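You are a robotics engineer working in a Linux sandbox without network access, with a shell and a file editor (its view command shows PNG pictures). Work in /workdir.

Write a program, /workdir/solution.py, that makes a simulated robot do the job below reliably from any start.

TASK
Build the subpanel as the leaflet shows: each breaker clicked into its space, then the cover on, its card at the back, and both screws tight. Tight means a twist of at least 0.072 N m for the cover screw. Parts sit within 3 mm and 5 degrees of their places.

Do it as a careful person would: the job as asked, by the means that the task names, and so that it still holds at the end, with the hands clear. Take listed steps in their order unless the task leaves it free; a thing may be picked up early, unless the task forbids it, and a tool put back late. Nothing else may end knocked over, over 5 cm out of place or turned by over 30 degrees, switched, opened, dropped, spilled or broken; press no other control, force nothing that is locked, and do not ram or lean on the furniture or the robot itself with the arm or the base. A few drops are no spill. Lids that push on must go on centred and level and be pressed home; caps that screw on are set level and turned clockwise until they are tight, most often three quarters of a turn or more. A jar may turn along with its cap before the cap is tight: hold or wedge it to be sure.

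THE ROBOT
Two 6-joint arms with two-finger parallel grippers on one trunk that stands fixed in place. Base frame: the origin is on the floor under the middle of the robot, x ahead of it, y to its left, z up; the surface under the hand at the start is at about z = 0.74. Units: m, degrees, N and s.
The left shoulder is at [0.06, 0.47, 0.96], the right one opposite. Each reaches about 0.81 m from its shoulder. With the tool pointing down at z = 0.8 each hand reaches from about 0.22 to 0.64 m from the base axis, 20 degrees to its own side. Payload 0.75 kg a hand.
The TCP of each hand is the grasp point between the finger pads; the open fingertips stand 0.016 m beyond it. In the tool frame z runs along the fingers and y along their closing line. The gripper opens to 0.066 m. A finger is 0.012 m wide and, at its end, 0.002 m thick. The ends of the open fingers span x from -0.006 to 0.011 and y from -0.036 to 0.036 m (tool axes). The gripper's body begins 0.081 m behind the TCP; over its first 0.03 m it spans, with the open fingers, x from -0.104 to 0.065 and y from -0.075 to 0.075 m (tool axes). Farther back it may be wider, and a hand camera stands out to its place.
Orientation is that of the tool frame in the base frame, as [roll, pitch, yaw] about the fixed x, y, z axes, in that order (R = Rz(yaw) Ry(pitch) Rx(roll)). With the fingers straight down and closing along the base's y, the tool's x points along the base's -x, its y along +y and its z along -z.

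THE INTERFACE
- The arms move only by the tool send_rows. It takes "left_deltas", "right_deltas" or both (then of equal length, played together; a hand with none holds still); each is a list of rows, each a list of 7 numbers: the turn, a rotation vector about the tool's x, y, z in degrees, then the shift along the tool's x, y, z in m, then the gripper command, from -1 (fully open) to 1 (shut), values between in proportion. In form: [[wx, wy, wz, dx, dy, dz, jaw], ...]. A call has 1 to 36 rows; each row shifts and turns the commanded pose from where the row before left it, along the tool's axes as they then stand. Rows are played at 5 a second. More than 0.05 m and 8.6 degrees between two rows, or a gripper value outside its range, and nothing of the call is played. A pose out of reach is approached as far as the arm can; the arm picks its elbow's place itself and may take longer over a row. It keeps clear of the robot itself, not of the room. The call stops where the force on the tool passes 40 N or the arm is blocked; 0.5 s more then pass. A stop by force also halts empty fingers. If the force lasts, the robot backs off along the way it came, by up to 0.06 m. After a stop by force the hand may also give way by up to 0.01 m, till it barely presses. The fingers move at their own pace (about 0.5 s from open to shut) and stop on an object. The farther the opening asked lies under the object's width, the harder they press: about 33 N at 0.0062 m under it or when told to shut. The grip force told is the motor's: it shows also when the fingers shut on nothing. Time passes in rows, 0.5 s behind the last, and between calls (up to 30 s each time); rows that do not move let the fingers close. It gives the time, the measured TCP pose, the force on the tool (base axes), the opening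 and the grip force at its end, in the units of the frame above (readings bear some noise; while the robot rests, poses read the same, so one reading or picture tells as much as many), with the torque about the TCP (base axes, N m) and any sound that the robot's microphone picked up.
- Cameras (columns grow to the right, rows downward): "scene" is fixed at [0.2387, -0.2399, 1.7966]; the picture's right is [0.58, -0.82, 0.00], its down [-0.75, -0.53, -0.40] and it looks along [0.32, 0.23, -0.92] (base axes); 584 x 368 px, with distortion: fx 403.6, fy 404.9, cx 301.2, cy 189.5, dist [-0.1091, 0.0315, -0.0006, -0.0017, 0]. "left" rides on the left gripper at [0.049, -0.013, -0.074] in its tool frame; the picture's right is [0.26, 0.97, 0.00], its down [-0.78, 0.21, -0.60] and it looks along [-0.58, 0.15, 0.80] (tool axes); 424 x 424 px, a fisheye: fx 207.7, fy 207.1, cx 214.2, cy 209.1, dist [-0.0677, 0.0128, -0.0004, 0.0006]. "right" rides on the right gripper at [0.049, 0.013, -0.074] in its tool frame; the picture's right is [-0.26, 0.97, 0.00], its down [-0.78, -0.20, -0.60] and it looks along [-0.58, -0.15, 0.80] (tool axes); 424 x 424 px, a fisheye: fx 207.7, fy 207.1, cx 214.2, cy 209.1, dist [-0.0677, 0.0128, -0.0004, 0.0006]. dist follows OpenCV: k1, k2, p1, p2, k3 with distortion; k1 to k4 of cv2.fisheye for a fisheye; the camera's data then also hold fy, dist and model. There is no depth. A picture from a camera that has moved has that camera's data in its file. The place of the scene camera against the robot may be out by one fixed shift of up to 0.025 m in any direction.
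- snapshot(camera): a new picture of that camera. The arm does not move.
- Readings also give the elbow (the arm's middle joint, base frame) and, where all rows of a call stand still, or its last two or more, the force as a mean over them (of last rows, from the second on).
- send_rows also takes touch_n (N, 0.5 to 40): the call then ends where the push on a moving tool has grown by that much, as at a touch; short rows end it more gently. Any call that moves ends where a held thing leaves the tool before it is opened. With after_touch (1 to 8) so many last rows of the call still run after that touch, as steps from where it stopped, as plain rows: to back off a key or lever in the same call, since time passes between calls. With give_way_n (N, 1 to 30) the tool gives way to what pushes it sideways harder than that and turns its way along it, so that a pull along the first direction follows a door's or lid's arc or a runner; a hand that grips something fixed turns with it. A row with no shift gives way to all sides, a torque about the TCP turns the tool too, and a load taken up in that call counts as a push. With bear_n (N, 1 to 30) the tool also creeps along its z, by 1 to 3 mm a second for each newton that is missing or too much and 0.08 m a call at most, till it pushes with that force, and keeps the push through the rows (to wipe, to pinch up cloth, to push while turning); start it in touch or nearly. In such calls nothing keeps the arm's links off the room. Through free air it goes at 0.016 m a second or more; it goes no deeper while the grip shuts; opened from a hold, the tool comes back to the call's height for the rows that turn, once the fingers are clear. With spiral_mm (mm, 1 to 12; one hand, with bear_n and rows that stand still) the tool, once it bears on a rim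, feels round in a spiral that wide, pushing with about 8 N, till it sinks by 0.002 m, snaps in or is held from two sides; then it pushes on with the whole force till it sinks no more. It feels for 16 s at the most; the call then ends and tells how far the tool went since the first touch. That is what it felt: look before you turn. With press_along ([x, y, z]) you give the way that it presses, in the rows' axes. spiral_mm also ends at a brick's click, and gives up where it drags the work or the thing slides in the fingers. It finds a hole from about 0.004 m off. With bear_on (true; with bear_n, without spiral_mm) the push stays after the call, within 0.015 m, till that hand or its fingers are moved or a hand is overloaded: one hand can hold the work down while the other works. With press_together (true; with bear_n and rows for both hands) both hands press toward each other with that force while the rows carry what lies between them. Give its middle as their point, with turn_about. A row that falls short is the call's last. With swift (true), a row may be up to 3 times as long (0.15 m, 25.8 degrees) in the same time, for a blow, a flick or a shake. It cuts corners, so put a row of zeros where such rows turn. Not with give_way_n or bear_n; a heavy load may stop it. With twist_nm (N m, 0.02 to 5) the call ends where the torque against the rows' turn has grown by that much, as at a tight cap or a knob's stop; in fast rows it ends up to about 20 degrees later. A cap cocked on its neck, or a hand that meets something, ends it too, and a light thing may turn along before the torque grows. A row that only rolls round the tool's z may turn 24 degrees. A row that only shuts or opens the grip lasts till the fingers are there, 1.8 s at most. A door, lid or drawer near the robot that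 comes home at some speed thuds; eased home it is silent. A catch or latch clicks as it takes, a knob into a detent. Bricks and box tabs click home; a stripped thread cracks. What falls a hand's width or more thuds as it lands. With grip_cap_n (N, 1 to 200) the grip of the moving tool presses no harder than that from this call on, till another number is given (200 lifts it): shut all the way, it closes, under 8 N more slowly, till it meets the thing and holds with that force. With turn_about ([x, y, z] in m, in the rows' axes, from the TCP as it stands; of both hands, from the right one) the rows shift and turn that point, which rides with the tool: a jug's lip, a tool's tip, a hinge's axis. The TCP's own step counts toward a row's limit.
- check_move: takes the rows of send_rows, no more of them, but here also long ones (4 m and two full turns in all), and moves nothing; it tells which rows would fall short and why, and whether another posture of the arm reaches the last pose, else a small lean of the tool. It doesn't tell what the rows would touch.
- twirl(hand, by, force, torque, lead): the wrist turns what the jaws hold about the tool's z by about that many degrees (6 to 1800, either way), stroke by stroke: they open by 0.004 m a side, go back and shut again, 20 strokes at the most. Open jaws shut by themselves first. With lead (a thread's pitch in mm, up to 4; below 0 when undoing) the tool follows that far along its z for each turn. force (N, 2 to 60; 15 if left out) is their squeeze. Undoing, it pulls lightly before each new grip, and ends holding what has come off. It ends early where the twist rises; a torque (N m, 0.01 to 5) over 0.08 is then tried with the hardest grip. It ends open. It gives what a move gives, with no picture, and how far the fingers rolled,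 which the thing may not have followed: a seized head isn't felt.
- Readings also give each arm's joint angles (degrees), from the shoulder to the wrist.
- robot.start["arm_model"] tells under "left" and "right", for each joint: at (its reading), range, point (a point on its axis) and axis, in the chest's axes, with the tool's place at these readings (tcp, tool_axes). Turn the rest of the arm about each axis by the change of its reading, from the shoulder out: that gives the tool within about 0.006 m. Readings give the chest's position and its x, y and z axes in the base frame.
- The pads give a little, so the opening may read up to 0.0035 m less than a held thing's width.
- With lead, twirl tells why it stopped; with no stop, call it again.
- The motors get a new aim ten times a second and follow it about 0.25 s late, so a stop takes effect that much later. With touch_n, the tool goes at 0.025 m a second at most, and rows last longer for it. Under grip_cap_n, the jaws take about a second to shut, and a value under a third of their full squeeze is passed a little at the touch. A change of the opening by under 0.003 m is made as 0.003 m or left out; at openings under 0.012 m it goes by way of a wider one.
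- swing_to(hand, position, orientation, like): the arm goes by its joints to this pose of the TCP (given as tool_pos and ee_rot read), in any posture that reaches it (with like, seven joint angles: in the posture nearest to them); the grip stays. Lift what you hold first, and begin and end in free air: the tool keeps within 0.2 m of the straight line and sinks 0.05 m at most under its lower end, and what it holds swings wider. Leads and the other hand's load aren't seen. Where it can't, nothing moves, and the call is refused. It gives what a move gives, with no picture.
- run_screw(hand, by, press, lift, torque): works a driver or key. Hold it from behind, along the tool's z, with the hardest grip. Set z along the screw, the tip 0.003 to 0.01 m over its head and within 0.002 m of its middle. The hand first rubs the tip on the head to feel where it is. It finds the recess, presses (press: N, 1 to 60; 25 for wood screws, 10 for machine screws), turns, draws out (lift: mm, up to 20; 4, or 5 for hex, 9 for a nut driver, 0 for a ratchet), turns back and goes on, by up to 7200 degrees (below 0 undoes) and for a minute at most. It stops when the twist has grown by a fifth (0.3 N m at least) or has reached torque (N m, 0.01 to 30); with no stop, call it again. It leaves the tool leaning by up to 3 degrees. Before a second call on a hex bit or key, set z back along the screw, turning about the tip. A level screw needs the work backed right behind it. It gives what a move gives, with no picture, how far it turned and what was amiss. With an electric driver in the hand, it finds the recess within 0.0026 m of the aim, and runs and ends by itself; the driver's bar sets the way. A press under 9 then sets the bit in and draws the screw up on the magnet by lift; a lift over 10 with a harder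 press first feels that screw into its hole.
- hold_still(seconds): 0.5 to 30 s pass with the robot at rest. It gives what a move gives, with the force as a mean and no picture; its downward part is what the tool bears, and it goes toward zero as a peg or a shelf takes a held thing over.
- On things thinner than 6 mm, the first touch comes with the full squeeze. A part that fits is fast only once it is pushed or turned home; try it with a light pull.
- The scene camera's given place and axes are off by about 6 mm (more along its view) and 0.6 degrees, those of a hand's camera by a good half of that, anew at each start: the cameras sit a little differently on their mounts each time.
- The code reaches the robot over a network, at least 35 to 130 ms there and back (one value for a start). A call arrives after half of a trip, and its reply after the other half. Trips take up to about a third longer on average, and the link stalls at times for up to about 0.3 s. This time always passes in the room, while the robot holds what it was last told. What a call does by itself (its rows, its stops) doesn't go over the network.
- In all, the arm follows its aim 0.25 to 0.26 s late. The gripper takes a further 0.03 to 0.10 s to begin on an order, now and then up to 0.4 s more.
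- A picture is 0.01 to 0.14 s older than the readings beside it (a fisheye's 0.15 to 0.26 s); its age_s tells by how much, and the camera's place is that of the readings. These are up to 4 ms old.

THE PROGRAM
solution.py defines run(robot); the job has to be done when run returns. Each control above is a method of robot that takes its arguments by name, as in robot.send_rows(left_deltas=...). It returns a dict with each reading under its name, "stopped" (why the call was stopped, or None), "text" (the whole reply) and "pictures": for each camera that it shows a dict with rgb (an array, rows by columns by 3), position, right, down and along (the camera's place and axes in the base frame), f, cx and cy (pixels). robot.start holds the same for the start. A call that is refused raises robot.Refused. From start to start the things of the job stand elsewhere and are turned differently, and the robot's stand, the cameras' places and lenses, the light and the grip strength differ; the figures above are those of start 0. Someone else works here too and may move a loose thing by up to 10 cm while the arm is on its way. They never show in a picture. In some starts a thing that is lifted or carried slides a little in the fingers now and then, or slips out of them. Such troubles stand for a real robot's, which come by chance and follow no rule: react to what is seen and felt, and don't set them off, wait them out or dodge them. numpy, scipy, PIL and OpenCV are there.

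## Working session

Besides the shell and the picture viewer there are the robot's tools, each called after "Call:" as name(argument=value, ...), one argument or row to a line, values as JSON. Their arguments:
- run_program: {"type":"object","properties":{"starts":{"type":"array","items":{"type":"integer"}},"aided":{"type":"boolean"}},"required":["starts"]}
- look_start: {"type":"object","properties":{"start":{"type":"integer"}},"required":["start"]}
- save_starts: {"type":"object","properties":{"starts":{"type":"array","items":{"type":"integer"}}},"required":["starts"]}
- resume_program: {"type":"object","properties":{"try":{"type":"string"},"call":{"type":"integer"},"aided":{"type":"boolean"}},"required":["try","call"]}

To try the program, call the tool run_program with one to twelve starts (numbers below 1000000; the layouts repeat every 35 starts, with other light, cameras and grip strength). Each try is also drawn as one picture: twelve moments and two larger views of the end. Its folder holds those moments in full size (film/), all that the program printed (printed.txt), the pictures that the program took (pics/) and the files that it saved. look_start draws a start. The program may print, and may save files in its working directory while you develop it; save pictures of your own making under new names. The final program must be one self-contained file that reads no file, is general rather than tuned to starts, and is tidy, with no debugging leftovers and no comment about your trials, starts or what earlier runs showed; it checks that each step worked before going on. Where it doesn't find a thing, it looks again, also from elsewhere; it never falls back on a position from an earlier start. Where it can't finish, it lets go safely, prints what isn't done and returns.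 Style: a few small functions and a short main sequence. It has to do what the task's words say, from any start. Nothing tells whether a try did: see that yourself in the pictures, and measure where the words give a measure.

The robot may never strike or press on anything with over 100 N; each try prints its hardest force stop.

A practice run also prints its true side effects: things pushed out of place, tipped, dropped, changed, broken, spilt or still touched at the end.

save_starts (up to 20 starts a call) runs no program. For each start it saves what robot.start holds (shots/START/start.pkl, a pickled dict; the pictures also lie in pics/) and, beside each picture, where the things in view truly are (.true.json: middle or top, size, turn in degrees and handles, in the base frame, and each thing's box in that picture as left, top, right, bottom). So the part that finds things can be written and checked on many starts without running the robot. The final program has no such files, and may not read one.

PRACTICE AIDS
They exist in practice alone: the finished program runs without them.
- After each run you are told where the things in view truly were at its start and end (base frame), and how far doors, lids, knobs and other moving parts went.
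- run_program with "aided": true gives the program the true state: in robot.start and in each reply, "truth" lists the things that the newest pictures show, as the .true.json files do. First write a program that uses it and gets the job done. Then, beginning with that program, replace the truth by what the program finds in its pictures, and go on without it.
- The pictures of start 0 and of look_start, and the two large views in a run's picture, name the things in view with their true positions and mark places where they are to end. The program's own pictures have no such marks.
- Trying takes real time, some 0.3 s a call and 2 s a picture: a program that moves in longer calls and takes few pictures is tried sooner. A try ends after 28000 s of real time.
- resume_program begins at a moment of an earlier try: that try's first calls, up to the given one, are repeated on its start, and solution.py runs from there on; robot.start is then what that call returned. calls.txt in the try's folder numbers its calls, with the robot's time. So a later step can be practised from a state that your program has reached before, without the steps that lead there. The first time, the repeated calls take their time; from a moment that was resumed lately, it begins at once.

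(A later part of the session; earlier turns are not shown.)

```bash
cd /workdir && cat src/a_geom.py src/b_arm.py src/c_calib.py
```

```text
import collections
import contextlib
import copy
import functools
import itertools

import cv2
import numpy as np
from scipy.spatial import ConvexHull
from scipy.spatial.transform import Rotation

inv, norm = np.linalg.inv, np.linalg.norm
X, Y, Z = np.eye(3)
BENCH = 0.74
HANDS = ("left", "right")


# ---------------------------------------------------------------- frames

def rot(axis, degrees):
    x, y, z = axis
    c, s = np.cos(np.radians(degrees)), np.sin(np.radians(degrees))
    cross = np.array([[0, -z, y], [z, 0, -x], [-y, x, 0]])
    return np.eye(3) + s * cross + (1 - c) * cross @ cross


def turn(vector):
    """The rotation for a rotation vector in degrees."""
    angle = norm(vector)
    return rot(np.asarray(vector) / angle, angle) if angle > 1e-9 else np.eye(3)


def rotvec(R):
    return Rotation.from_matrix(R[:3, :3]).as_rotvec(degrees=True)


def frame(R=np.eye(3), p=(0, 0, 0)):
    M = np.eye(4)
    M[:3, :3], M[:3, 3] = R, p
    return M


def shift(x, y, z):
    return frame(p=(x, y, z))


def apply(M, points):
    return np.asarray(points) @ M[:3, :3].T + M[:3, 3]


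def unit(v):
    return v / norm(v, axis=-1, keepdims=True)


def wrap(degrees):
    return (degrees + 180) % 360 - 180


def heading(v):
    return np.degrees(np.arctan2(v[1], v[0]))


def gap(A, B):
    """Shift (m) and turn (degrees) that take frame A to frame B, in base axes."""
    return np.r_[B[:3, 3] - A[:3, 3], rotvec(B[:3, :3] @ A[:3, :3].T)]


def lifted(M, height):
    return shift(0, 0, height) @ M


def levelled(M, height):
    return frame(rot(Z, heading(M[:3, 0])), [*M[:2, 3], height])


def nudged(M, step):
    return frame(turn(step[3:]) @ M[:3, :3], M[:3, 3] + step[:3])


# ---------------------------------------------------------------- arm kinematics

SHOULDER = {"left": np.array([0.06, 0.47, 0.96]), "right": np.array([0.06, -0.47, 0.96])}
UPPER, FORE, WRIST = np.array([0.0595, 0, 0.3]), 0.3, 0.1997
DOWN = np.diag([-1.0, 1.0, -1.0])


def links(hand, q):
    """Elbow, wrist and tool frame for six joint angles."""
    R = rot(Z, q[0]) @ rot(Y, q[1])
    elbow = SHOULDER[hand] + R @ UPPER
    R = R @ rot(Y, q[2])
    wrist = elbow + FORE * R[:, 2]
    R = R @ rot(Z, q[3]) @ rot(Y, q[4]) @ rot(Z, q[5])
    return elbow, wrist, frame(R, wrist + WRIST * R[:, 2])


def forward(hand, q):
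    return links(hand, q)[2]


def stretch(hand, M):
    return norm(M[:3, 3] - WRIST * M[:3, 2] - SHOULDER[hand])


def inverse(hand, M):
    """Joint angles for a tool frame, elbow up and wrist bent downward."""
    w = M[:3, 3] - WRIST * M[:3, 2] - SHOULDER[hand]
    upper, offset = norm(UPPER), np.arctan2(UPPER[0], UPPER[2])
    bend = np.arccos(np.clip((w @ w - upper ** 2 - FORE ** 2) / (2 * upper * FORE), -1, 1))
    lift = np.arctan2(norm(w[:2]), w[2]) - np.arctan2(FORE * np.sin(bend), upper + FORE * np.cos(bend))
    q = np.array([heading(w), np.degrees(lift - offset), np.degrees(bend + offset)])
    R = (rot(Z, q[0]) @ rot(Y, q[1] + q[2])).T @ M[:3, :3]
    return np.r_[q, heading(R[:, 2]), np.degrees(np.arccos(np.clip(R[2, 2], -1, 1))),
                 heading([-R[2, 0], R[2, 1]])]


def pointing(hand, p, lean=0, side=0, roll=0):
    """A tool frame at p that points down, leaning away from the shoulder and sideways."""
    away = heading(np.asarray(p) - SHOULDER[hand])
    return frame(rot(Z, away) @ rot(Y, -lean) @ rot(X, side) @ DOWN @ rot(Z, roll), p)


# ---------------------------------------------------------------- pictures

class View:
    """A hand camera's picture with the camera's frame (x right, y down, z along the view)."""

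    def __init__(self, picture, hand, q, opening):
        self.rgb, self.hand, self.q, self.opening = picture["rgb"], hand, q, opening
        self.focal = np.array([picture["f"], picture["fy"]])
        self.centre = np.array([picture["cx"], picture["cy"]])
        self.dist = picture["dist"]
        self.camera = self.tool = None

    def tones(self):
        """The picture's tones, balanced so that its wood looks as usual."""
        wood = self.rgb[wooden(self.rgb)]
        usual = wood[wood.sum(1) >= np.median(wood.sum(1))] if len(wood) > 2000 else [PAINTS["wood"]]
        return tone(self.rgb * (PAINTS["wood"] / np.median(usual, axis=0)))

    def clear(self):
        """Where the picture shows the room and not the hand."""
        rays = self.rays(np.stack(np.meshgrid(*[np.arange(1.5, n, 4) for n in self.rgb.shape[1::-1]]), -1))
        clear = trace(self, rays.reshape(-1, 3), [])[1].reshape(rays.shape[:2]) != HIDDEN
        return cv2.resize(cv2.erode(clear.astype(np.uint8), np.ones((3, 3))), self.rgb.shape[1::-1])

    def metal(self):
        """How much less warm than the wood around it each pixel is, from 0 to 1."""
        rgb = cv2.GaussianBlur(self.rgb, (0, 0), 0.6).astype(np.float32)
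        warmth = (rgb[..., 0] - rgb[..., 2]) / (rgb.sum(-1) + 10)
        usual = cv2.medianBlur(np.uint8(np.clip(warmth * 500, 10, 255)), 41) / 500
        return np.float32(np.clip((0.85 - warmth / usual) / 0.5, 0, 1))

    def bent(self, angle):
        k, a2 = self.dist, angle * angle
        return 1 + a2 * (k[0] + a2 * (k[1] + a2 * (k[2] + a2 * k[3])))

    def pixels(self, points):
        c = (points - self.camera[:3, 3]) @ self.camera[:3, :3]
        r = np.hypot(c[..., 0], c[..., 1]) + 1e-12
        angle = np.arctan2(r, c[..., 2])
        scale = angle * self.bent(np.minimum(angle, 1.5)) / r
        return c[..., :2] * scale[..., None] * self.focal + self.centre

    def rays(self, pixels):
        xy = (pixels - self.centre) / self.focal
        r = angle = norm(xy, axis=-1, keepdims=True) + 1e-12
        for _ in range(8):
            angle = r / self.bent(angle)
        return np.concatenate([xy / r * np.sin(angle), np.cos(angle)], -1) @ self.camera[:3, :3].T

    def on_plane(self, pixels, height):
        d = self.rays(pixels)
        return self.camera[:3, 3] + d * (height - self.camera[2, 3]) / np.minimum(d[..., 2:], -1e-3)


def camera_frame(picture):
    axes = np.array([picture["right"], picture["down"], picture["along"]]).T
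    return frame(Rotation.from_matrix(axes).as_matrix(), picture["position"])


def sample(image, pixels, method=cv2.INTER_LINEAR):
    uv = np.asarray(pixels, np.float32)
    values = cv2.remap(image, uv.reshape(-1, uv.shape[-2] if uv.ndim > 2 else 1, 2), None, method)
    return values.reshape(uv.shape[:-1] + image.shape[2:])


def grid(x0, x1, y0, y1, cell, height=BENCH):
    x, y = np.meshgrid(np.arange(x0, x1, cell), np.arange(y0, y1, cell), indexing="ij")
    return np.stack([x, y, np.full_like(x, height)], -1)



# ---------------------------------------------------------------- arm control

OPEN = 0.066
POSE_WEIGHT = np.array([1000, 1000, 700, 0.5, 0.5, 0.6])
JOINT_SETS = np.array(list(itertools.product((0.0, 1.0), repeat=6)))[1:]
COMPLIANCE = np.array([0.3, 0.16, 0.14, 1.0, 1.0, 1.0])
JOINT_JUMP = np.array([0.06, 0.12, 0.14, 0.17, 0.25, 0.2])


def read_pose(reply, hand):
    angles = Rotation.from_euler("xyz", reply[hand + "_ee_rot"], degrees=True)
    return frame(angles.as_matrix(), reply[hand + "_tool_pos"])


def read_joints(reply, hand):
    return inverse(hand, read_pose(reply, hand))


def lag(hand, q, side, load):
    """How far a joint's command has to lead it, against gravity and friction, when it turns to that side."""
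    elbow, wrist, tool = links(hand, q)
    out = rot(Z, q[0])[:, 0]
    masses = np.array([0.3 * SHOULDER[hand] + 0.7 * elbow, 0.45 * elbow + 0.55 * wrist,
                       wrist + 0.075 * tool[:3, 2]]) @ out
    shoulder = np.array([7.5, 7.5, 7.5 + 2 * load]) @ (masses - SHOULDER[hand] @ out)
    forearm = 7.5 * np.sum(masses[1:] - elbow @ out)
    sag = np.array([0, -0.18 * shoulder, -0.12 * forearm, 0, 0, 0])
    return sag + side * np.array([0.2, 0.54 + 0.085 * abs(shoulder), 0.48, 0.26, 0.28, 0.24])


def between(A, B, step=0.01, degrees=3):
    """Frames on the straight way from A to B."""
    way = gap(A, B)
    count = int(max(norm(way[:3]) / step, norm(way[3:]) / degrees)) + 1
    return [nudged(A, way * k / count) for k in range(1, count + 1)]


class Arm:
    """One arm: `tool` is its true tool frame, `q` its joints as read and `command` what its motors were told."""

    def __init__(self, robot, hand):
        self.robot, self.hand, self.jaw, self.load, self.snaps, self.holding = robot, hand, -1.0, 0.0, 0, None
        self.mount = inv(read_pose(robot.start, hand)) @ camera_frame(robot.start["pictures"][hand])
        self.error, self.bias, self.side = np.zeros(12), np.zeros(6), np.ones(6)
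        self.read(robot.start)
        self.command, self.unsure, self.parked, self.blocked = self.q, True, False, []

    def read(self, reply):
        self.reply = reply
        self.snaps += "snap" in reply["text"]
        self.q = read_joints(reply, self.hand)
        self.opening = reply[self.hand + "_width"]
        self.force = np.array(reply[self.hand + "_contact_force"])

    @property
    def tool(self):
        return forward(self.hand, self.q + self.error[:6])

    def joints_for(self, M):
        return inverse(self.hand, M) - self.error[:6]

    def sync(self):
        """Sets the command outright, after a call that has changed it by an unknown amount."""
        self.command, self.unsure = self.q + lag(self.hand, self.q, self.side, self.load) + self.bias, False
        M = forward(self.hand, self.command)
        angles = Rotation.from_matrix(M[:3, :3]).as_euler("xyz", degrees=True)
        mirror = [-1, 1, 1, 1, -1, 1, -1] if self.hand == "left" else 1
        self.read(self.robot.swing_to(hand=self.hand, position=M[:3, 3].tolist(), orientation=angles.tolist(),
                                      like=(np.insert(self.command, 2, 0) * mirror).tolist()))

    def send(self, commands, **options):
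        """Plays joint commands as rows; False if the call was stopped."""
        rows, last = [], forward(self.hand, self.command)
        for q in commands:
            for M in between(last, forward(self.hand, q), 0.048, 8.4):
                step, last = inv(last) @ M, M
                rows.append((np.r_[rotvec(step), step[:3, 3], self.jaw].tolist(), M))
        for first in range(0, len(rows), 36):
            steps, frames = zip(*rows[first:first + 36])
            self.read(self.robot.send_rows(**{self.hand + "_deltas": list(steps)}, **options))
            self.command = inverse(self.hand, frames[-1])
            if self.reply["stopped"] or "out of reach" in self.reply["text"]:
                self.command = self.q + lag(self.hand, self.q, self.side, self.load) + self.bias
                self.unsure = True
                return False
        return True

    def follow(self, path, extra=0.0, free=True, **options):
        """Takes the joints along a path. In free air it also learns what is left of their lag."""
        commands, at, run = [self.command], self.q.copy(), np.zeros(6)
        for q in path:
            moving = abs(q - at) > 0.04
            side = np.where(moving, np.sign(q - at), self.side)
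            run = run * (side == self.side) + moving * abs(q - at)
            at, self.side = np.where(moving, q, at), side
            commands.append(np.where(moving, q + lag(self.hand, q, side, self.load) + self.bias + extra, commands[-1]))
        done = self.send(commands[1:] + commands[-1:] * 2, **options)
        if done and free:
            self.bias += np.where(run > 0.5, 0.25, 0) * np.clip(at - self.q, -0.6, 0.6)
        return done

    def line(self, M, step=0.01, **options):
        return self.follow([self.joints_for(F) for F in between(self.tool, M, step, 300 * step)], **options)

    def jacobian(self):
        """The tool's shift (m) and turn for a degree of each joint."""
        return np.array([gap(self.tool, forward(self.hand, self.q + self.error[:6] + d)) for d in np.eye(6) * 0.01]).T * 100

    def press(self, path, force):
        """Aims at tool frames one after the other while it leans on with a force."""
        torque, commands, last = np.degrees(force @ self.jacobian()[:3]), [], self.q
        for M in path:
            q = self.joints_for(M)
            side = np.where(abs(q - last) > 0.1, np.sign(q - last), np.clip(torque, -1, 1))
            commands.append(q + lag(self.hand, q, side, self.load) + self.bias + COMPLIANCE * torque)
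            last = q
        return self.send(commands + commands[-1:] * 2)

    def settle(self, M, within=0.8, tries=8):
        """Brings the tool to within so many mm of a frame, turning as few of the sticky joints as will do."""
        extra = np.zeros(6)
        for _ in range(tries):
            miss = gap(self.tool, M) * POSE_WEIGHT
            if norm(miss[:2]) < within and abs(miss[2]) < 1.5 * within and norm(miss[3:]) < 0.8:
                break
            J = self.jacobian() * POSE_WEIGHT[:, None]
            steps = np.linalg.pinv(J * JOINT_SETS[:, None, :]) @ miss
            cost = ((steps @ J.T - miss) ** 2).sum(1) + JOINT_SETS @ (JOINT_JUMP * norm(J, axis=0)) ** 2
            goal = self.q + steps[cost.argmin()]
            self.follow([goal], extra, free=False)
            extra += 0.6 * (goal - self.q) * JOINT_SETS[cost.argmin()]
        return norm(gap(self.tool, M)[:3]) * 1000

    def grip(self, opening, **options):
        self.jaw = 1 - 2 * opening / OPEN
        self.send([self.command] * 2, **options)
        return self.opening

    def picture(self):
        return self.robot.snapshot(camera=self.hand)["pictures"][self.hand]

    def view(self, picture):
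        view = View(picture, self.hand, inverse(self.hand, camera_frame(picture) @ inv(self.mount)), self.opening)
        posed(view, self.mount, self.error)
        return view

    def rest(self):
        self.send([self.command] * 3)

    def look(self):
        return self.view(self.picture())

# ---------------------------------------------------------------- calibration on the bench's grain

AREA = (0.22, 0.90, -0.72, 0.62)


def wooden(rgb):
    r, g, b = np.moveaxis(cv2.GaussianBlur(rgb, (0, 0), 1.0).astype(np.float32) + 1, -1, 0)
    return (r > 1.2 * b) & (g > 1.1 * b) & (r < 1.6 * g) & (r > 35)


def grain(view, cell):
    """The bench as this view shows it from above: fine contrast, and where that is bare wood."""
    points = grid(*AREA, cell).astype(np.float32)
    uv = view.pixels(points)
    rgb = sample(view.rgb, uv, cv2.INTER_CUBIC)
    away = points - view.camera[:3, 3]
    near = np.hypot(away[..., 0], away[..., 1]) < -1.5 * away[..., 2]
    wood = cv2.morphologyEx(wooden(rgb).astype(np.uint8), cv2.MORPH_CLOSE, np.ones((5, 5)))
    wood &= near & (norm(uv - view.centre, axis=-1) < 203)
    wood = cv2.erode(wood, np.ones((7, 7))).astype(np.float32)
    grey = np.log(rgb.sum(-1, dtype=np.float32) + 20)
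    smooth = cv2.GaussianBlur(grey * wood, (0, 0), 4) / (cv2.GaussianBlur(wood, (0, 0), 4) + 1e-3)
    return (cv2.GaussianBlur(grey, (0, 0), 0.8) - smooth) * wood, wood


def matched_patches(first, second, reach, step, half=18):
    """Yields a patch's cell in the first map, its cell in the second and the match's weight."""
    edge = half + reach
    both = cv2.blur(first[1] * second[1], (2 * half, 2 * half))
    for i, j in np.argwhere(both[edge:-edge:step, edge:-edge:step] > 0.8) * step + edge:
        score = cv2.matchTemplate(second[0][i - edge:i + edge + 1, j - edge:j + edge + 1],
                                  first[0][i - half:i + half + 1, j - half:j + half + 1],
                                  cv2.TM_CCORR_NORMED)
        a, b = np.unravel_index(score.argmax(), score.shape)
        if score[a, b] < 0.6 or min(a, b) == 0 or max(a, b) == 2 * reach:
            continue
        n = score[a - 1:a + 2, b - 1:b + 2].astype(float)
        mixed = (n[0, 2] + n[2, 0] - n[2, 2] - n[0, 0]) / 4
        bend = np.array([[2 * n[1, 1] - n[2, 1] - n[0, 1], mixed], [mixed, 2 * n[1, 1] - n[1, 2] - n[1, 0]]])
        sharp, axes = np.linalg.eigh(bend)
        if sharp[0] > 1e-4:
            fine = np.linalg.solve(bend, [n[2, 1] - n[0, 1], n[1, 2] - n[1, 0]]) / 2
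            if norm(fine) < 2:
                yield (i, j), fine + (i + a - reach, j + b - reach), (axes * np.sqrt(sharp / 0.1)).T


def grain_matches(views, cell, reach, step):
    """Pairs of rays, in their cameras' axes, that meet on the bench."""
    maps = [grain(view, cell) for view in views]
    found = []
    for i, j in itertools.combinations(range(len(views)), 2):
        for a, b, weight in matched_patches(maps[i], maps[j], reach, step):
            ends = [np.array([AREA[0] + u * cell, AREA[2] + v * cell, BENCH]) for u, v in (a, b)]
            found.append((i, j, apply(inv(views[i].camera), ends[0]), apply(inv(views[j].camera), ends[1]),
                          weight / cell))
    return [np.array(column) for column in zip(*found)]


def bench_hits(cameras, rays):
    """Where rays meet the bench, and how that moves with a camera's shift and turn."""
    d = np.einsum("nij,nj->ni", cameras[:, :3, :3], rays)
    v = d * ((BENCH - cameras[:, 2, 3]) / d[:, 2])[:, None]
    slide = np.eye(3) - d[:, :, None] / d[:, 2, None, None] * Z
    swing = np.radians(np.cross(np.eye(3), v[:, None, :]).transpose(0, 2, 1))
    return (cameras[:, :3, 3] + v)[:, :2], np.concatenate([slide, slide @ swing], 2)[:, :2]


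def posed(view, mount, error):
    """Sets a view's frames from six joint offsets and the mount's shift and turn."""
    view.tool = forward(view.hand, view.q + error[:6])
    view.camera = view.tool @ nudged(mount, error[6:])
    return view.camera


def fit_errors(views, mounts, errors, matches, spread):
    """Refines both arms' errors; each view may also stray a little on its own."""
    first, second, rays1, rays2, weight = matches
    count = 24 + 6 * len(views)
    expected = np.r_[np.tile([3.0] * 6 + [0.003] * 3 + [0.4] * 3, 2),
                     np.tile([0.0003] * 3 + [0.08] * 3, len(views))]
    x = np.r_[errors["left"], errors["right"], np.zeros(count - 24)]
    for tolerance in spread * np.array([10, 7, 5, 3, 2, 1.5, 1, 1, 1]):
        cameras, chain = [], np.zeros((len(views), 6, count))
        for n, view in enumerate(views):
            at = 12 * HANDS.index(view.hand)
            camera = posed(view, mounts[view.hand], x[at:at + 12])
            for k, step in enumerate(np.eye(12) * 1e-4):
                chain[n, :, at + k] = gap(camera, posed(view, mounts[view.hand], x[at:at + 12] + step)) * 1e4
            chain[n, :, 24 + 6 * n:30 + 6 * n] = np.eye(6)
            cameras.append(nudged(camera, x[24 + 6 * n:30 + 6 * n]))
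        cameras = np.array(cameras)
        (p1, move1), (p2, move2) = bench_hits(cameras[first], rays1), bench_hits(cameras[second], rays2)
        miss = np.einsum("nij,nj->ni", weight, p1 - p2)
        trust = 1 / (1 + (miss ** 2).sum(1) / tolerance ** 2) / tolerance
        J = (weight @ (move1 @ chain[first] - move2 @ chain[second]) * trust[:, None, None]).reshape(-1, count)
        x -= np.linalg.solve(J.T @ J + np.diag(expected ** -2.0),
                             J.T @ (miss * trust[:, None]).ravel() + x / expected ** 2)
    errors.update(left=x[:12], right=x[12:24])
    agreeing = norm(miss, axis=1) < 2 * spread
    return np.bincount(np.r_[first[agreeing], second[agreeing]], minlength=len(views))


def calibrate(views, mounts, errors):
    """Finds the joint offsets and camera mounts; returns each view's count of agreeing matches."""
    for cell, reach, step, spread in ((0.002, 24, 16, 1), (0.002, 8, 16, 0.5), (0.00125, 4, 24, 0.4)):
        for view in views:
            posed(view, mounts[view.hand], errors[view.hand])
        support = fit_errors(views, mounts, errors, grain_matches(views, cell, reach, step), spread)
    for view in views:
        posed(view, mounts[view.hand], errors[view.hand])
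    return support
```

```bash
cd /workdir && cat src/d_shapes.py src/e_fit.py src/f_find.py
```

```text
# ---------------------------------------------------------------- shapes (sizes in mm; x to the back, y to the left)

PAINTS = {"wood": (190, 160, 110), "dark": (59, 57, 52), "white": (207, 200, 174), "steel": (145, 146, 137),
          "floor": (70, 65, 55), "black": (27, 24, 21), "metal": (105, 100, 90), "copper": (110, 65, 35),
          "orange": (209, 122, 63), "red": (170, 62, 54), "blue": (62, 95, 145), "yellow": (175, 132, 40),
          "green": (54, 109, 61), "pine": (200, 155, 95)}
PAINT = {name: number for number, name in enumerate(PAINTS)}
HIDDEN = len(PAINTS)
MURKY = [PAINT["dark"], PAINT["floor"], PAINT["black"]]


def block(paint, x, y, z):
    """A box; each extent is a pair of limits or a half size."""
    return paint, list(itertools.product(*[(-e, e) if np.isscalar(e) else e for e in (x, y, z)]))


def rod(paint, radii, heights, y=0):
    angles = np.radians(np.arange(0, 360, 30))
    return paint, [(r * np.cos(a), y + r * np.sin(a), z) for a in angles for r, z in np.broadcast(radii, heights)]


class Solid:
    """A union of convex parts, with points along their edges."""

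    def __init__(self, parts, spacing=3):
        self.parts, planes, points, tangents = parts, [], [], []
        for _, corners in parts:
            hull = ConvexHull(np.array(corners) / 1000)
            planes.append(np.unique(hull.equations.round(6) + 0.0, axis=0))
            for facet, (others, ends) in enumerate(zip(hull.neighbors, hull.simplices)):
                for k, other in enumerate(others):
                    if other > facet and hull.equations[facet, :3] @ hull.equations[other, :3] < 0.999:
                        a, b = hull.points[np.delete(ends, k)]
                        count = max(1, round(1000 * norm(b - a) / spacing))
                        points.append(a + (b - a) * (np.arange(count)[:, None] + 0.5) / count)
                        tangents.append(np.tile(unit(b - a), (count, 1)))
        self.planes = np.vstack(planes)
        self.starts = np.cumsum([0] + [len(p) for p in planes[:-1]])
        self.paints = np.array([PAINT.get(paint, HIDDEN) for paint, _ in parts])
        self.corners = np.vstack([corners for _, corners in parts]) / 1000
        self.middle = (self.corners.min(0) + self.corners.max(0)) / 2
        self.half = self.corners.max(0) - self.middle
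        self.radius = norm(self.corners - self.middle, axis=1).max()
        outside = self.distance(np.vstack(points)) > -1e-4
        self.points, self.tangents = np.vstack(points)[outside], np.vstack(tangents)[outside]
        mix = np.random.default_rng(0).dirichlet
        self.inner = np.vstack([mix(np.full(len(corners), 2 / len(corners)), 40) @ corners for _, corners in parts]) / 1000
        self.shell = np.vstack([self.corners, self.points[::max(1, round(12 / spacing))]])

    def distance(self, points):
        heights = points @ self.planes[:, :3].T + self.planes[:, 3]
        return np.maximum.reduceat(heights, self.starts, axis=1).min(1)

    def cast(self, origins, rays):
        """How far each ray goes till it hits, and the paint there."""
        speed = rays @ self.planes[:, :3].T + 1e-12
        t = -(origins @ self.planes[:, :3].T + self.planes[:, 3]) / speed
        enter = np.maximum.reduceat(np.where(speed < 0, t, 0), self.starts, axis=1)
        leave = np.minimum.reduceat(np.where(speed > 0, t, np.inf), self.starts, axis=1)
        enter[enter >= leave] = np.inf
        return enter.min(1), self.paints[enter.argmin(1)]


def breaker_solid(colour):
    w = 25 if colour == "green" else 12.3
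    return Solid([block("dark", 35.5, w - 2, (0, 14)), block("dark", 37.1, w, (14, 58.5)),
                  block("dark", 21.5, w - 0.2, (58.5, 70.6)), block("white", 20.6, w + 0.2, (23.5, 48.8)),
                  block(colour, (-16.7, -3.6), w - 3.5, (70.6, 81)), block(colour, (23.1, 36.7), w - 1.6, (57, 58.8))])


BOSS, RIM, SHEET = 122, 74, 11.5
SPACES = 25.4 * (3.5 - np.arange(8))
BOX = Solid([block("floor", 79, 134, (0, 3)), block("black", 40.3, 104, (3, 18.5))]
            + [block("steel", (77.2 * s, 79.7 * s), 134.5, (0, RIM)) for s in (1, -1)]
            + [block("steel", 79.7, (132 * s, 134.5 * s), (0, RIM)) for s in (1, -1)]
            + [rod("steel", 10.2, (RIM - 3, RIM), y=BOSS * s) for s in (1, -1)]
            + [rod("dark", 2, (RIM - 3, RIM + 0.1), y=BOSS * s) for s in (1, -1)]
            + [block("copper", (15.3, 30.2), (y - 2.3, y + 2.3), (17, 24)) for y in SPACES], 4)
COVER = Solid([block("steel", (23 * s, 83.2 * s), 138.4, (9.6, SHEET)) for s in (1, -1)]
              + [block("steel", 24, (102.2 * s, 138.4 * s), (9.6, SHEET)) for s in (1, -1)]
              + [block("steel", (81.5 * s, 83.2 * s), 138.4, (0, 9.6)) for s in (1, -1)]
              + [block("steel", 83.2, (136.7 * s, 138.4 * s), (0, 9.6)) for s in (1, -1)]
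              + [block("white", (29.9, 66.3), 102.2, (10, SHEET + 0.2)),
                 block("orange", (-66.3, -36.8), (-110, -50.4), (10, SHEET + 0.2)),
                 block("dark", (-54.9, -44.3), 21, (SHEET, 31.5))]
              + [block("dark", 3, (BOSS * s - 3, BOSS * s + 3), (10, SHEET + 0.1)) for s in (1, -1)], 4)
SCREW = Solid([rod("metal", 2, (0, 18.5)), rod("metal", 4.3, (18.5, 22))], 1)
SCREW_FILL = np.array([point for point in itertools.product(np.arange(-3.5, 4), np.arange(-3.5, 4), np.arange(1, 22, 2))
                       if np.hypot(*point[:2]) < (4.3 if point[2] > 18.5 else 2)]) / 1000
HOLDER = Solid([block("pine", 19, 40, (0, 19))] + [rod("dark", 2, (15, 19.1), y=20 * s) for s in (1, -1)])
DRIVER = Solid([rod("metal", 2.8, (-102, -11)), rod("orange", (8, 12.5, 11.5), (-11, -3, 14)),
                rod("dark", (11.5, 15, 15.7), (14, 38, 83)), rod("orange", (15.7, 15.5, 10), (83, 95, 102))], 5)
LEAFLET = Solid([("white", [(x, y, z) for x, z in ((0, 0), (0, 3), (190, 265), (193, 0)) for y in (-210, 210)])], 10)
STAND = Solid([block("stand", (-100, 185), 700, (700, 860))], 40)
COLOURS = ("green", "red", "blue", "yellow")
SOLIDS = {"box": BOX, "cover": COVER, "driver": DRIVER, "leaflet": LEAFLET, "screw": SCREW,
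          **{colour: breaker_solid(colour) for colour in COLOURS}}


def finger_parts(opening, grown=0.0):
    sections = ((16.5 + grown, 6, 2), (-50, 30, 24), (-75, 30, 24))
    return [("hand", [(3 + a * (half + grown), s * (opening / 2 + b), z) for z, half, thick in sections
                      for a in (1, -1) for b in (-grown, thick + grown)]) for s in (1, -1)]


@functools.lru_cache(None)
def fingers(opening):
    """What the fingers may hide, in the tool frame."""
    return Solid(finger_parts(opening, 1.5), 20)


@functools.lru_cache(None)
def hand_solid(opening):
    """The fingers as they are and the rest of the hand with 5 mm to spare, in the tool frame."""
    housing = [(x, y, z) for x, z in ((-110, -112), (-99, -87), (-70, -83), (-35, -90), (-35, -130), (-82, -142))
               for y in (-27, 27)]
    return Solid(finger_parts(opening) + [block("hand", (-40, 38), 80, (-130, -72)), ("hand", housing),
                                          block("hand", (30, 70), 32, (-115, -70)),
                                          block("hand", 42, 42, (-240, -130))], 9)


class Thing:
    def __init__(self, name, solid, pose):
        self.name, self.solid, self.pose = name, solid, pose

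    @property
    def middle(self):
        return apply(self.pose, self.solid.middle)

    @property
    def lowest(self):
        return (self.solid.corners @ self.pose[2, :3]).min() + self.pose[2, 3]

    def at(self, pose):
        return Thing(self.name, self.solid, pose)

    def room(self, others, enough=0.03):
        """The least distance to any of the others, up to `enough`."""
        for other in others:
            if norm(self.middle - other.middle) < self.solid.radius + other.solid.radius + enough:
                for a, b in ((self, other), (other, self)):
                    points = apply(inv(b.pose) @ a.pose, a.solid.shell)
                    points = points[(abs(points - b.solid.middle) < b.solid.half + enough).all(1)]
                    enough = min(enough, b.solid.distance(points).min()) if len(points) else enough
        return enough


def hand_at(M, opening):
    return Thing("hand", hand_solid(round(opening * 1000)), M)


# ---------------------------------------------------------------- fitting shapes to pictures

TONE = np.array([[1 / 3, 1 / 3, 1 / 3], [2, 0, -2], [-1, 2, -1]], np.float32).T
ON_BENCH = np.array([0.02, 0.02, 0.0004, 0.3, 0.3, 20])
LYING = np.array([0.003, 0.003, 1e-5, 0.01, 0.01, 10])
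IN_HAND = np.array([0.004, 0.0008, 0.004, 1, 8, 1])


def tone(rgb):
    """Log brightness and two log colour contrasts."""
    return np.log(np.asarray(rgb, np.float32) + 20) @ TONE


TONES = tone(list(PAINTS.values()) + [(0, 0, 0)])


def trace(view, rays, things):
    """Depth, paint and owner (-1: the bench) of what these rays of a view should meet."""
    eye = view.camera[:3, 3]
    depth = (BENCH - eye[2]) / np.minimum(rays[:, 2], -1e-3)
    x, y, _ = (eye + rays * depth[:, None]).T
    paint = np.where((x > 0.18) & (x < 1.1) & (y > -0.85) & (y < 0.75), PAINT["wood"], HIDDEN)
    owner = np.full(len(rays), -1)
    for number, thing in enumerate(things + [Thing("hand", fingers(round(view.opening * 1000)), view.tool)]):
        near = np.flatnonzero(norm(np.cross(rays, thing.middle - eye), axis=1) < thing.solid.radius)
        if len(near):
            t, hit = thing.solid.cast(apply(inv(thing.pose), eye), rays[near] @ thing.pose[:3, :3])
            first = t < depth[near]
            depth[near[first]], paint[near[first]], owner[near[first]] = t[first], hit[first], number
    paint[(rays @ view.camera[:3, 2] < 0.53) | (rays @ view.tool[:3, 2] < 0.25)] = HIDDEN
    return depth, paint, owner


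def outline(thing, view, others):
    """The thing's edge points where the paint changes in this view: points, normals in the picture, contrasts."""
    points, tangents = apply(thing.pose, thing.solid.points), thing.solid.tangents @ thing.pose[:3, :3].T
    away = points - view.camera[:3, 3]
    across = np.cross(unit(away), tangents)
    (d1, p1, o1), (d2, p2, o2) = (trace(view, unit(away + s * unit(across)), [thing] + others) for s in (1e-4, -1e-4))
    keep = (p1 != p2) & (np.maximum(p1, p2) < HIDDEN) & (abs(np.minimum(d1, d2) - norm(away, axis=1)) < 0.002)
    keep &= ((o1 == 0) | (o2 == 0)) & (norm(across, axis=1) > 0.3) & ~(np.isin(p1, MURKY) & np.isin(p2, MURKY))
    uv = view.pixels(points[keep])
    along = unit(view.pixels(points[keep] + 1e-4 * tangents[keep]) - uv)
    side = view.pixels(points[keep] + 1e-4 * across[keep]) - uv
    return points[keep], unit(side - along * (side * along).sum(1, keepdims=True)), (TONES[p1] - TONES[p2])[keep]


def edge_strength(view, uv, normals, contrasts, offsets):
    """How much of the expected contrast shows at each offset along each normal."""
    steps = np.arange(offsets[0] - 3, offsets[-1] + 3.1, 0.5)
    profile = sample(view.tones, uv[:, None] + steps[:, None] * normals[:, None])
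    profile = np.einsum("nkc,nc->nk", profile, contrasts) / ((contrasts ** 2).sum(1, keepdims=True) + 0.05)
    kernel = (steps[:, None] - offsets) * np.exp(-(steps[:, None] - offsets) ** 2 / 2)
    return np.clip(profile @ (2.6 * kernel / abs(kernel).sum(0)), 0, 1.5)


def refine(thing, views, others=(), loose=ON_BENCH, about=None, reach=(10, 4, 3)):
    """Moves a thing's pose till its edges lie on those in the views; gives the share of them that was found."""
    about = shift(*thing.middle) if about is None else about
    start, x, found = inv(about) @ thing.pose, np.zeros(6), np.zeros(1)
    others = [other for other in others if other is not thing]
    for pixels in reach:
        offsets, strength, J = np.arange(-pixels, pixels + 0.1, 0.5), [], []
        for view in views:
            points, normals, contrasts = outline(thing, view, others)
            if len(points) > 3:
                uv, own = view.pixels(points), apply(inv(thing.pose), points)
                strength.append(edge_strength(view, uv, normals, contrasts, offsets))
                moved = [view.pixels(apply(about @ nudged(np.eye(4), x + d) @ start, own)) for d in np.eye(6) * 1e-4]
                J.append(((moved - uv) * normals).sum(2).T * 1e4)
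        if not J:
            return 0.0
        strength, J, dx = np.vstack(strength) ** 2, np.vstack(J), np.zeros(6)
        for width in np.geomspace(pixels / 2, 1, 14):
            belief = strength * np.exp(-((offsets - (J @ dx)[:, None]) / width) ** 2 / 2)
            found = belief.sum(1) / (belief.sum(1) + 0.4)
            weighted = J.T * found * min(1, 60 / len(J)) / width ** 2 * 4
            dx = np.linalg.solve(weighted @ J + np.diag(loose ** -2.0),
                                 weighted @ (belief @ offsets / (belief.sum(1) + 1e-9)) - x / loose ** 2)
        x = x + dx
        thing.pose = about @ nudged(np.eye(4), x) @ start
    return found.mean()


# ---------------------------------------------------------------- finding things

# For each paint: its usual tone, the spread of that, and how much warmer it looks in the shade.
LOOKS = {"wood": (5.0, 0.98, 0.17, 0.6, 0.17, 0.08, 0.4), "pine": (5.1, 1.24, 0.17, 0.3, 0.07, 0.05, 0.6),
         "dark": (4.1, 0.2, 0.04, 0.5, 0.22, 0.1, 0), "white": (5.45, 0.27, 0.09, 0.35, 0.2, 0.08, 0),
         "steel": (5.0, 0.05, 0.06, 0.55, 0.2, 0.08, 0), "floor": (4.4, 0.25, 0.07, 0.6, 0.22, 0.1, 0),
         "black": (3.6, 0.25, 0.03, 0.45, 0.3, 0.12, 0), "metal": (4.7, 0.5, 0.09, 0.8, 0.25, 0.1, 0.5),
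         "copper": (4.2, 1.1, 0.0, 0.6, 0.5, 0.15, 0), "orange": (4.75, 2.2, 0.1, 0.7, 0.5, 0.17, 0),
         "red": (4.5, 1.7, -0.62, 0.9, 0.6, 0.22, 0), "blue": (4.6, -1.2, -0.05, 0.9, 0.5, 0.12, 0),
         "yellow": (4.8, 2.1, 0.68, 0.9, 0.7, 0.22, 0), "green": (4.5, -0.05, 0.88, 0.8, 0.35, 0.33, 0)}
LOOK = np.array([LOOKS[name] for name in PAINTS], np.float32)
UPS = {"driver": [X], **{colour: [Z, -Y, Y, X, -X] for colour in COLOURS}}


def likeness(tones, paint):
    """How well tones fit a paint, from 0 to 1."""
    miss = tones - LOOK[paint, :3]
    miss[..., 1] += LOOK[paint, 6] * miss[..., 0]
    miss /= LOOK[paint, 3:6]
    return np.minimum(1, np.exp(0.5 - 0.5 * np.einsum("...c,...c", miss, miss)))


def sight(view, points):
    """How well a view shows upward faces at these points."""
    away = view.camera[:3, 3] - points
    square = np.einsum("...c,...c", away, away)
    return sample(view.clear, view.pixels(points)) * np.maximum(away[..., 2], 0) ** 4 / square ** 3


def resting(thing, spot, yaw, up=None):
    """The thing on the bench at a spot, turned by `yaw`; `up` is the direction in its own frame that points up."""
    R = thing.pose[:3, :3] if up is None else Rotation.align_vectors([Z], [up])[0].as_matrix()
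    placed = thing.at(frame(rot(Z, yaw) @ R))
    return placed.at(shift(*(spot - placed.middle)[:2], BENCH - placed.lowest) @ placed.pose)


def probes(thing, cell):
    """For each paint that shows from above, points that have it; the wood right around the thing counts too."""
    reach = thing.solid.radius + 5 * cell
    points = grid(-reach, reach, -reach, reach, cell / 2, 1.2)
    depth, paint = thing.solid.cast(apply(inv(thing.pose), points.reshape(-1, 3)), -thing.pose[2:3, :3])
    height, paint = (1.2 - depth).reshape(points.shape[:2]), paint.reshape(points.shape[:2])
    low = abs(height - BENCH) < 0.09
    away = cv2.distanceTransform(np.uint8(~low), cv2.DIST_L2, 3)
    paint = np.where(low, paint, np.where((away > 3) & (away < 8) & np.isinf(height), PAINT["wood"], HIDDEN))
    points[..., 2] = np.where(low, height, BENCH)
    groups = {}
    for number in np.unique(paint[paint < HIDDEN]):
        inner = cv2.erode(np.uint8(paint == number), np.ones((3, 3)))
        if inner.sum() >= 4:
            groups[number] = np.random.default_rng(0).permutation(points[inner > 0])[:36 if inner.sum() > 99 else 8]
    return groups


class Scan:
    """Maps of the paints that several views show at each height over a part of the bench."""

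    def __init__(self, views, area, cell):
        self.views, self.cell, self.points = views, cell, grid(*area, cell).astype(np.float32)
        self.level = functools.lru_cache(None)(self.level)

    def level(self, number):
        points = self.points + np.float32(1.5 * self.cell * number * Z)
        maps, total = np.zeros((HIDDEN,) + points.shape[:2], np.float32), np.full(points.shape[:2], 0.1)
        for view in self.views:
            weight = sight(view, points)
            seen = weight > 0.3
            if seen.any():
                tones = sample(view.tones, view.pixels(points))[seen]
                maps[:, seen] += likeness(tones, np.arange(HIDDEN)[:, None]) * weight[seen]
                total[seen] += weight[seen]
        return np.float32(maps / total)

    def candidates(self, sought):
        """The likely poses of a thing, best first."""
        found, (rows, columns, _) = [], self.points.shape
        for up in UPS.get(sought.name, [Z]):
            thing = resting(sought, np.zeros(3), 0, up)
            groups, pad = probes(thing, self.cell), int(thing.solid.radius / self.cell) + 8
            padded = functools.lru_cache(None)(lambda level, paint: np.pad(self.level(level)[paint], pad))
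            best, angle = np.zeros((2, rows, columns), np.float32)
            limit = 45 if thing.name in ("box", "leaflet") else 180
            for yaw in np.arange(-limit, limit, min(15, 130 * self.cell / thing.solid.radius)):
                score = np.ones_like(best)
                for paint, points in groups.items():
                    cells = np.round((points @ rot(Z, yaw).T - BENCH * Z) / self.cell / [1, 1, 1.5]).astype(int)
                    score *= 0.05 + sum(padded(k, paint)[pad + i:pad + i + rows, pad + j:pad + j + columns]
                                        for i, j, k in cells) / len(cells)
                angle[score > best], best = yaw, np.maximum(best, score)
            for i, j in np.argwhere((best == cv2.dilate(best, np.ones((9, 9)))) & (best > 0.15 ** len(groups))):
                found.append((best[i, j] ** (1 / len(groups)), self.points[i, j], angle[i, j], thing))
        return (resting(thing, spot, yaw) for _, spot, yaw, thing in sorted(found, key=lambda hit: -hit[0]))


def agreement(thing, views, others):
    """How well the views show each of the thing's paints where it should be, from 0 to 1."""
    points, total, weight = apply(thing.pose, thing.solid.inner), np.zeros(HIDDEN + 1), np.zeros(HIDDEN + 1)
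    for view in views:
        away = points - view.camera[:3, 3]
        _, paint, owner = trace(view, unit(away), [thing] + [other for other in others if other is not thing])
        own = (owner == 0) & (paint < HIDDEN)
        if own.any():
            near = 1 / norm(away[own], axis=1) ** 3
            np.add.at(total, paint[own], near * likeness(sample(view.tones, view.pixels(points[own])), paint[own]))
            np.add.at(weight, paint[own], near)
    shown = weight > 0.01 * weight.sum()
    return np.average(total[shown] / weight[shown], weights=weight[shown] ** 0.25) if shown.any() else 0.0


def best_views(thing, views, count=6):
    points = apply(thing.pose, thing.solid.inner)
    return sorted(views, key=lambda view: -sight(view, points).mean())[:count]


def from_above(views, points, measure, sharpness=1):
    """A map of some measure of the tones that the views show at these points."""
    points, total, weight = np.float32(points), 0, 0.1 ** sharpness
    for view in views:
        seen = sight(view, points)[..., None] ** sharpness
        total, weight = total + seen * measure(sample(view.tones, view.pixels(points))), weight + seen
    return np.float32(total / weight)


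def fit(thing, views, others, **options):
    """Refines a thing's pose and tells how well it then matches the views, from 0 to 1."""
    return refine(thing, views, others, **options) * agreement(thing, views, others)


def covered(point, things, margin=0.008):
    return any((abs(apply(inv(thing.pose), point) - thing.solid.middle) < thing.solid.half + margin).all()
               for thing in things)


def find_things(views, sought):
    """As many as it can of the sought things, where these views show them."""
    scan, found = Scan(views, AREA, 0.004), []
    for group in (["box"], ["cover"], ["leaflet"], COLOURS, ["driver"]):
        missing, options = [thing.name for thing in sought if thing.name in group], []
        for name, thing in {thing.name: thing for thing in sought if thing.name in group}.items():
            if name == "leaflet":
                options += itertools.islice((option for option in scan.candidates(thing) if option.room(found) > 0), 10)
            else:
                options += itertools.islice(scan.candidates(thing), 3 * missing.count(name) + 2)
        options = [option for option in options if not covered(option.middle, found)]
        reach = (24, 12, 4) if "leaflet" in group else (10, 4)
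        scores = [fit(option, best_views(option, views), found, reach=reach) for option in options]
        for k in np.argsort(scores)[::-1]:
            if scores[k] > 0.2 and options[k].name in missing and not covered(options[k].middle, found):
                found.append(options[k])
                missing.remove(options[k].name)
    for thing in found:
        refine(thing, best_views(thing, views), found, reach=(4, 3))
    return found


def find_holder(views, things, area, cell=0.0015):
    """The screws' wooden holder: a dark hole with the four edges of a block around it."""
    points = grid(*area, cell, BENCH + 0.019)
    tones = from_above(views, points, lambda tones: tones, 2)
    ring = cv2.circle(np.zeros((9, 9), np.uint8), (4, 4), 4, 1)
    dots = (cv2.erode(tones[..., 0], ring) - tones[..., 0]) * (cv2.blur(tones[..., 1], (9, 9)) > 0.6)
    run = np.linspace(-0.8, 0.8, 15)[:, None]
    sides = np.array([[(HOLDER.half + out) * (a * X + b * Y + run * (b * X + a * Y)) for out in (-0.002, 0.002)]
                      for a, b in ((1, 0), (-1, 0), (0, 1), (0, -1))])
    best = (0.1, [])
    for i, j in np.argwhere((dots == cv2.dilate(dots, np.ones((9, 9)))) & (dots > 0.3)):
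        for yaw in range(0, 360, 3) if not covered(points[i, j], things) else ():
            pose = frame(rot(Z, yaw), points[i, j]) @ shift(0, 0.02, -0.019)
            seen = sample(tones, (apply(pose, sides) - points[0, 0])[..., 1::-1] / cell)
            edges = np.prod(norm(np.median(seen[:, 0] - seen[:, 1], axis=1), axis=1) + 0.02) ** 0.25
            best = max(best, (edges * dots[i, j], [Thing("holder", HOLDER, pose)]), key=lambda hit: hit[0])
    return best[1]


def find_screws(views, things, area, cell=0.00125):
    """Whatever may be a screw, the likeliest first: grey bars on the bench and grey heads over the holder's holes."""
    def greyness(tones):
        return np.clip(3.65 - 0.3 * tones[..., :1] - 2 * tones[..., 1:2], 0, 1)
    points, offsets = grid(*area, cell, BENCH + 0.003), grid(*[-18 * cell, 18.5 * cell] * 2, cell)
    level = from_above(views, points, greyness)[..., 0]
    best, angle = np.zeros((2,) + level.shape, np.float32)
    for yaw in range(0, 180, 10):
        local, score = (offsets @ rot(Z, yaw))[..., :2], 1
        beyond = abs(local) - [0.01, 0.0025]
        for axis, sign in itertools.product((0, 1), (1, -1)):
            band = (sign * local[..., axis] >= 0) & (beyond[..., 1 - axis] < 0)
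            inner, outer = (band & (abs(beyond[..., axis] - at) < 0.004) for at in (-0.004, 0.006))
            score = np.minimum(score, cv2.filter2D(level, -1, np.float32(inner / inner.sum() - outer / outer.sum())))
        angle[score > best], best = yaw, np.maximum(best, score)
    found = [(best[i, j], resting(Thing("screw", SCREW, frame(rot(Y, 82))), points[i, j], angle[i, j]))
             for i, j in np.argwhere((best == cv2.dilate(best, np.ones((15, 15)))) & (best > 0.22))
             if not covered(points[i, j], things, 0.005)]
    for holder, side in itertools.product([thing for thing in things if thing.name == "holder"], (1, -1)):
        screw = Thing("screw", SCREW, holder.pose @ shift(0, 0.02 * side, 0.009))
        found.append((from_above(views, apply(screw.pose, SCREW.inner[40:]), greyness).mean() - 0.3, screw))
    return [screw for _, screw in sorted(found, key=lambda hit: -hit[0])]


def upright(thing):
    return thing.pose[2, 2] > 0.9


def in_metal(view):
    """A view that shows nothing but how metallic each pixel looks."""
    plain = copy.copy(view)
    plain.tones = TONES[PAINT["wood"]] + view.metal[..., None] * (TONES[PAINT["metal"]] - TONES[PAINT["wood"]])
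    return plain


def fit_screw(screw, views, others, turns):
    """Moves a screw, turned by one of these angles, onto the metal in the views; tells how well it then matches."""
    def cover(pose, own, moves):
        return np.mean([sample(view.metal, view.pixels(apply(pose, own) + moves)).mean(1) for view in views], axis=0)
    ends = [] if upright(screw) else [np.array([0.003 * Y, -0.003 * Y, 0 * Y]) + z * Z for z in (-0.006, 0.029)]
    for span, yaws in ((0.003 if upright(screw) else 0.008, turns), (0.0012, range(-8, 9, 2))):
        moves, best = grid(*[-span, 1.01 * span] * 2, span / 6, 0).reshape(-1, 1, 3), (-1, None)
        for yaw in yaws:
            pose = shift(*screw.middle) @ frame(rot(Z, yaw)) @ shift(*-screw.middle) @ screw.pose
            share = cover(pose, SCREW_FILL, moves) - 0.5 * sum(cover(pose, end, moves) for end in ends)
            best = max(best, (share.max(), shift(*moves[share.argmax(), 0]) @ pose), key=lambda hit: hit[0])
        screw.pose = best[1]
    refine(screw, [in_metal(view) for view in views], others, LYING, reach=(3, 2))
    return best[0]
```

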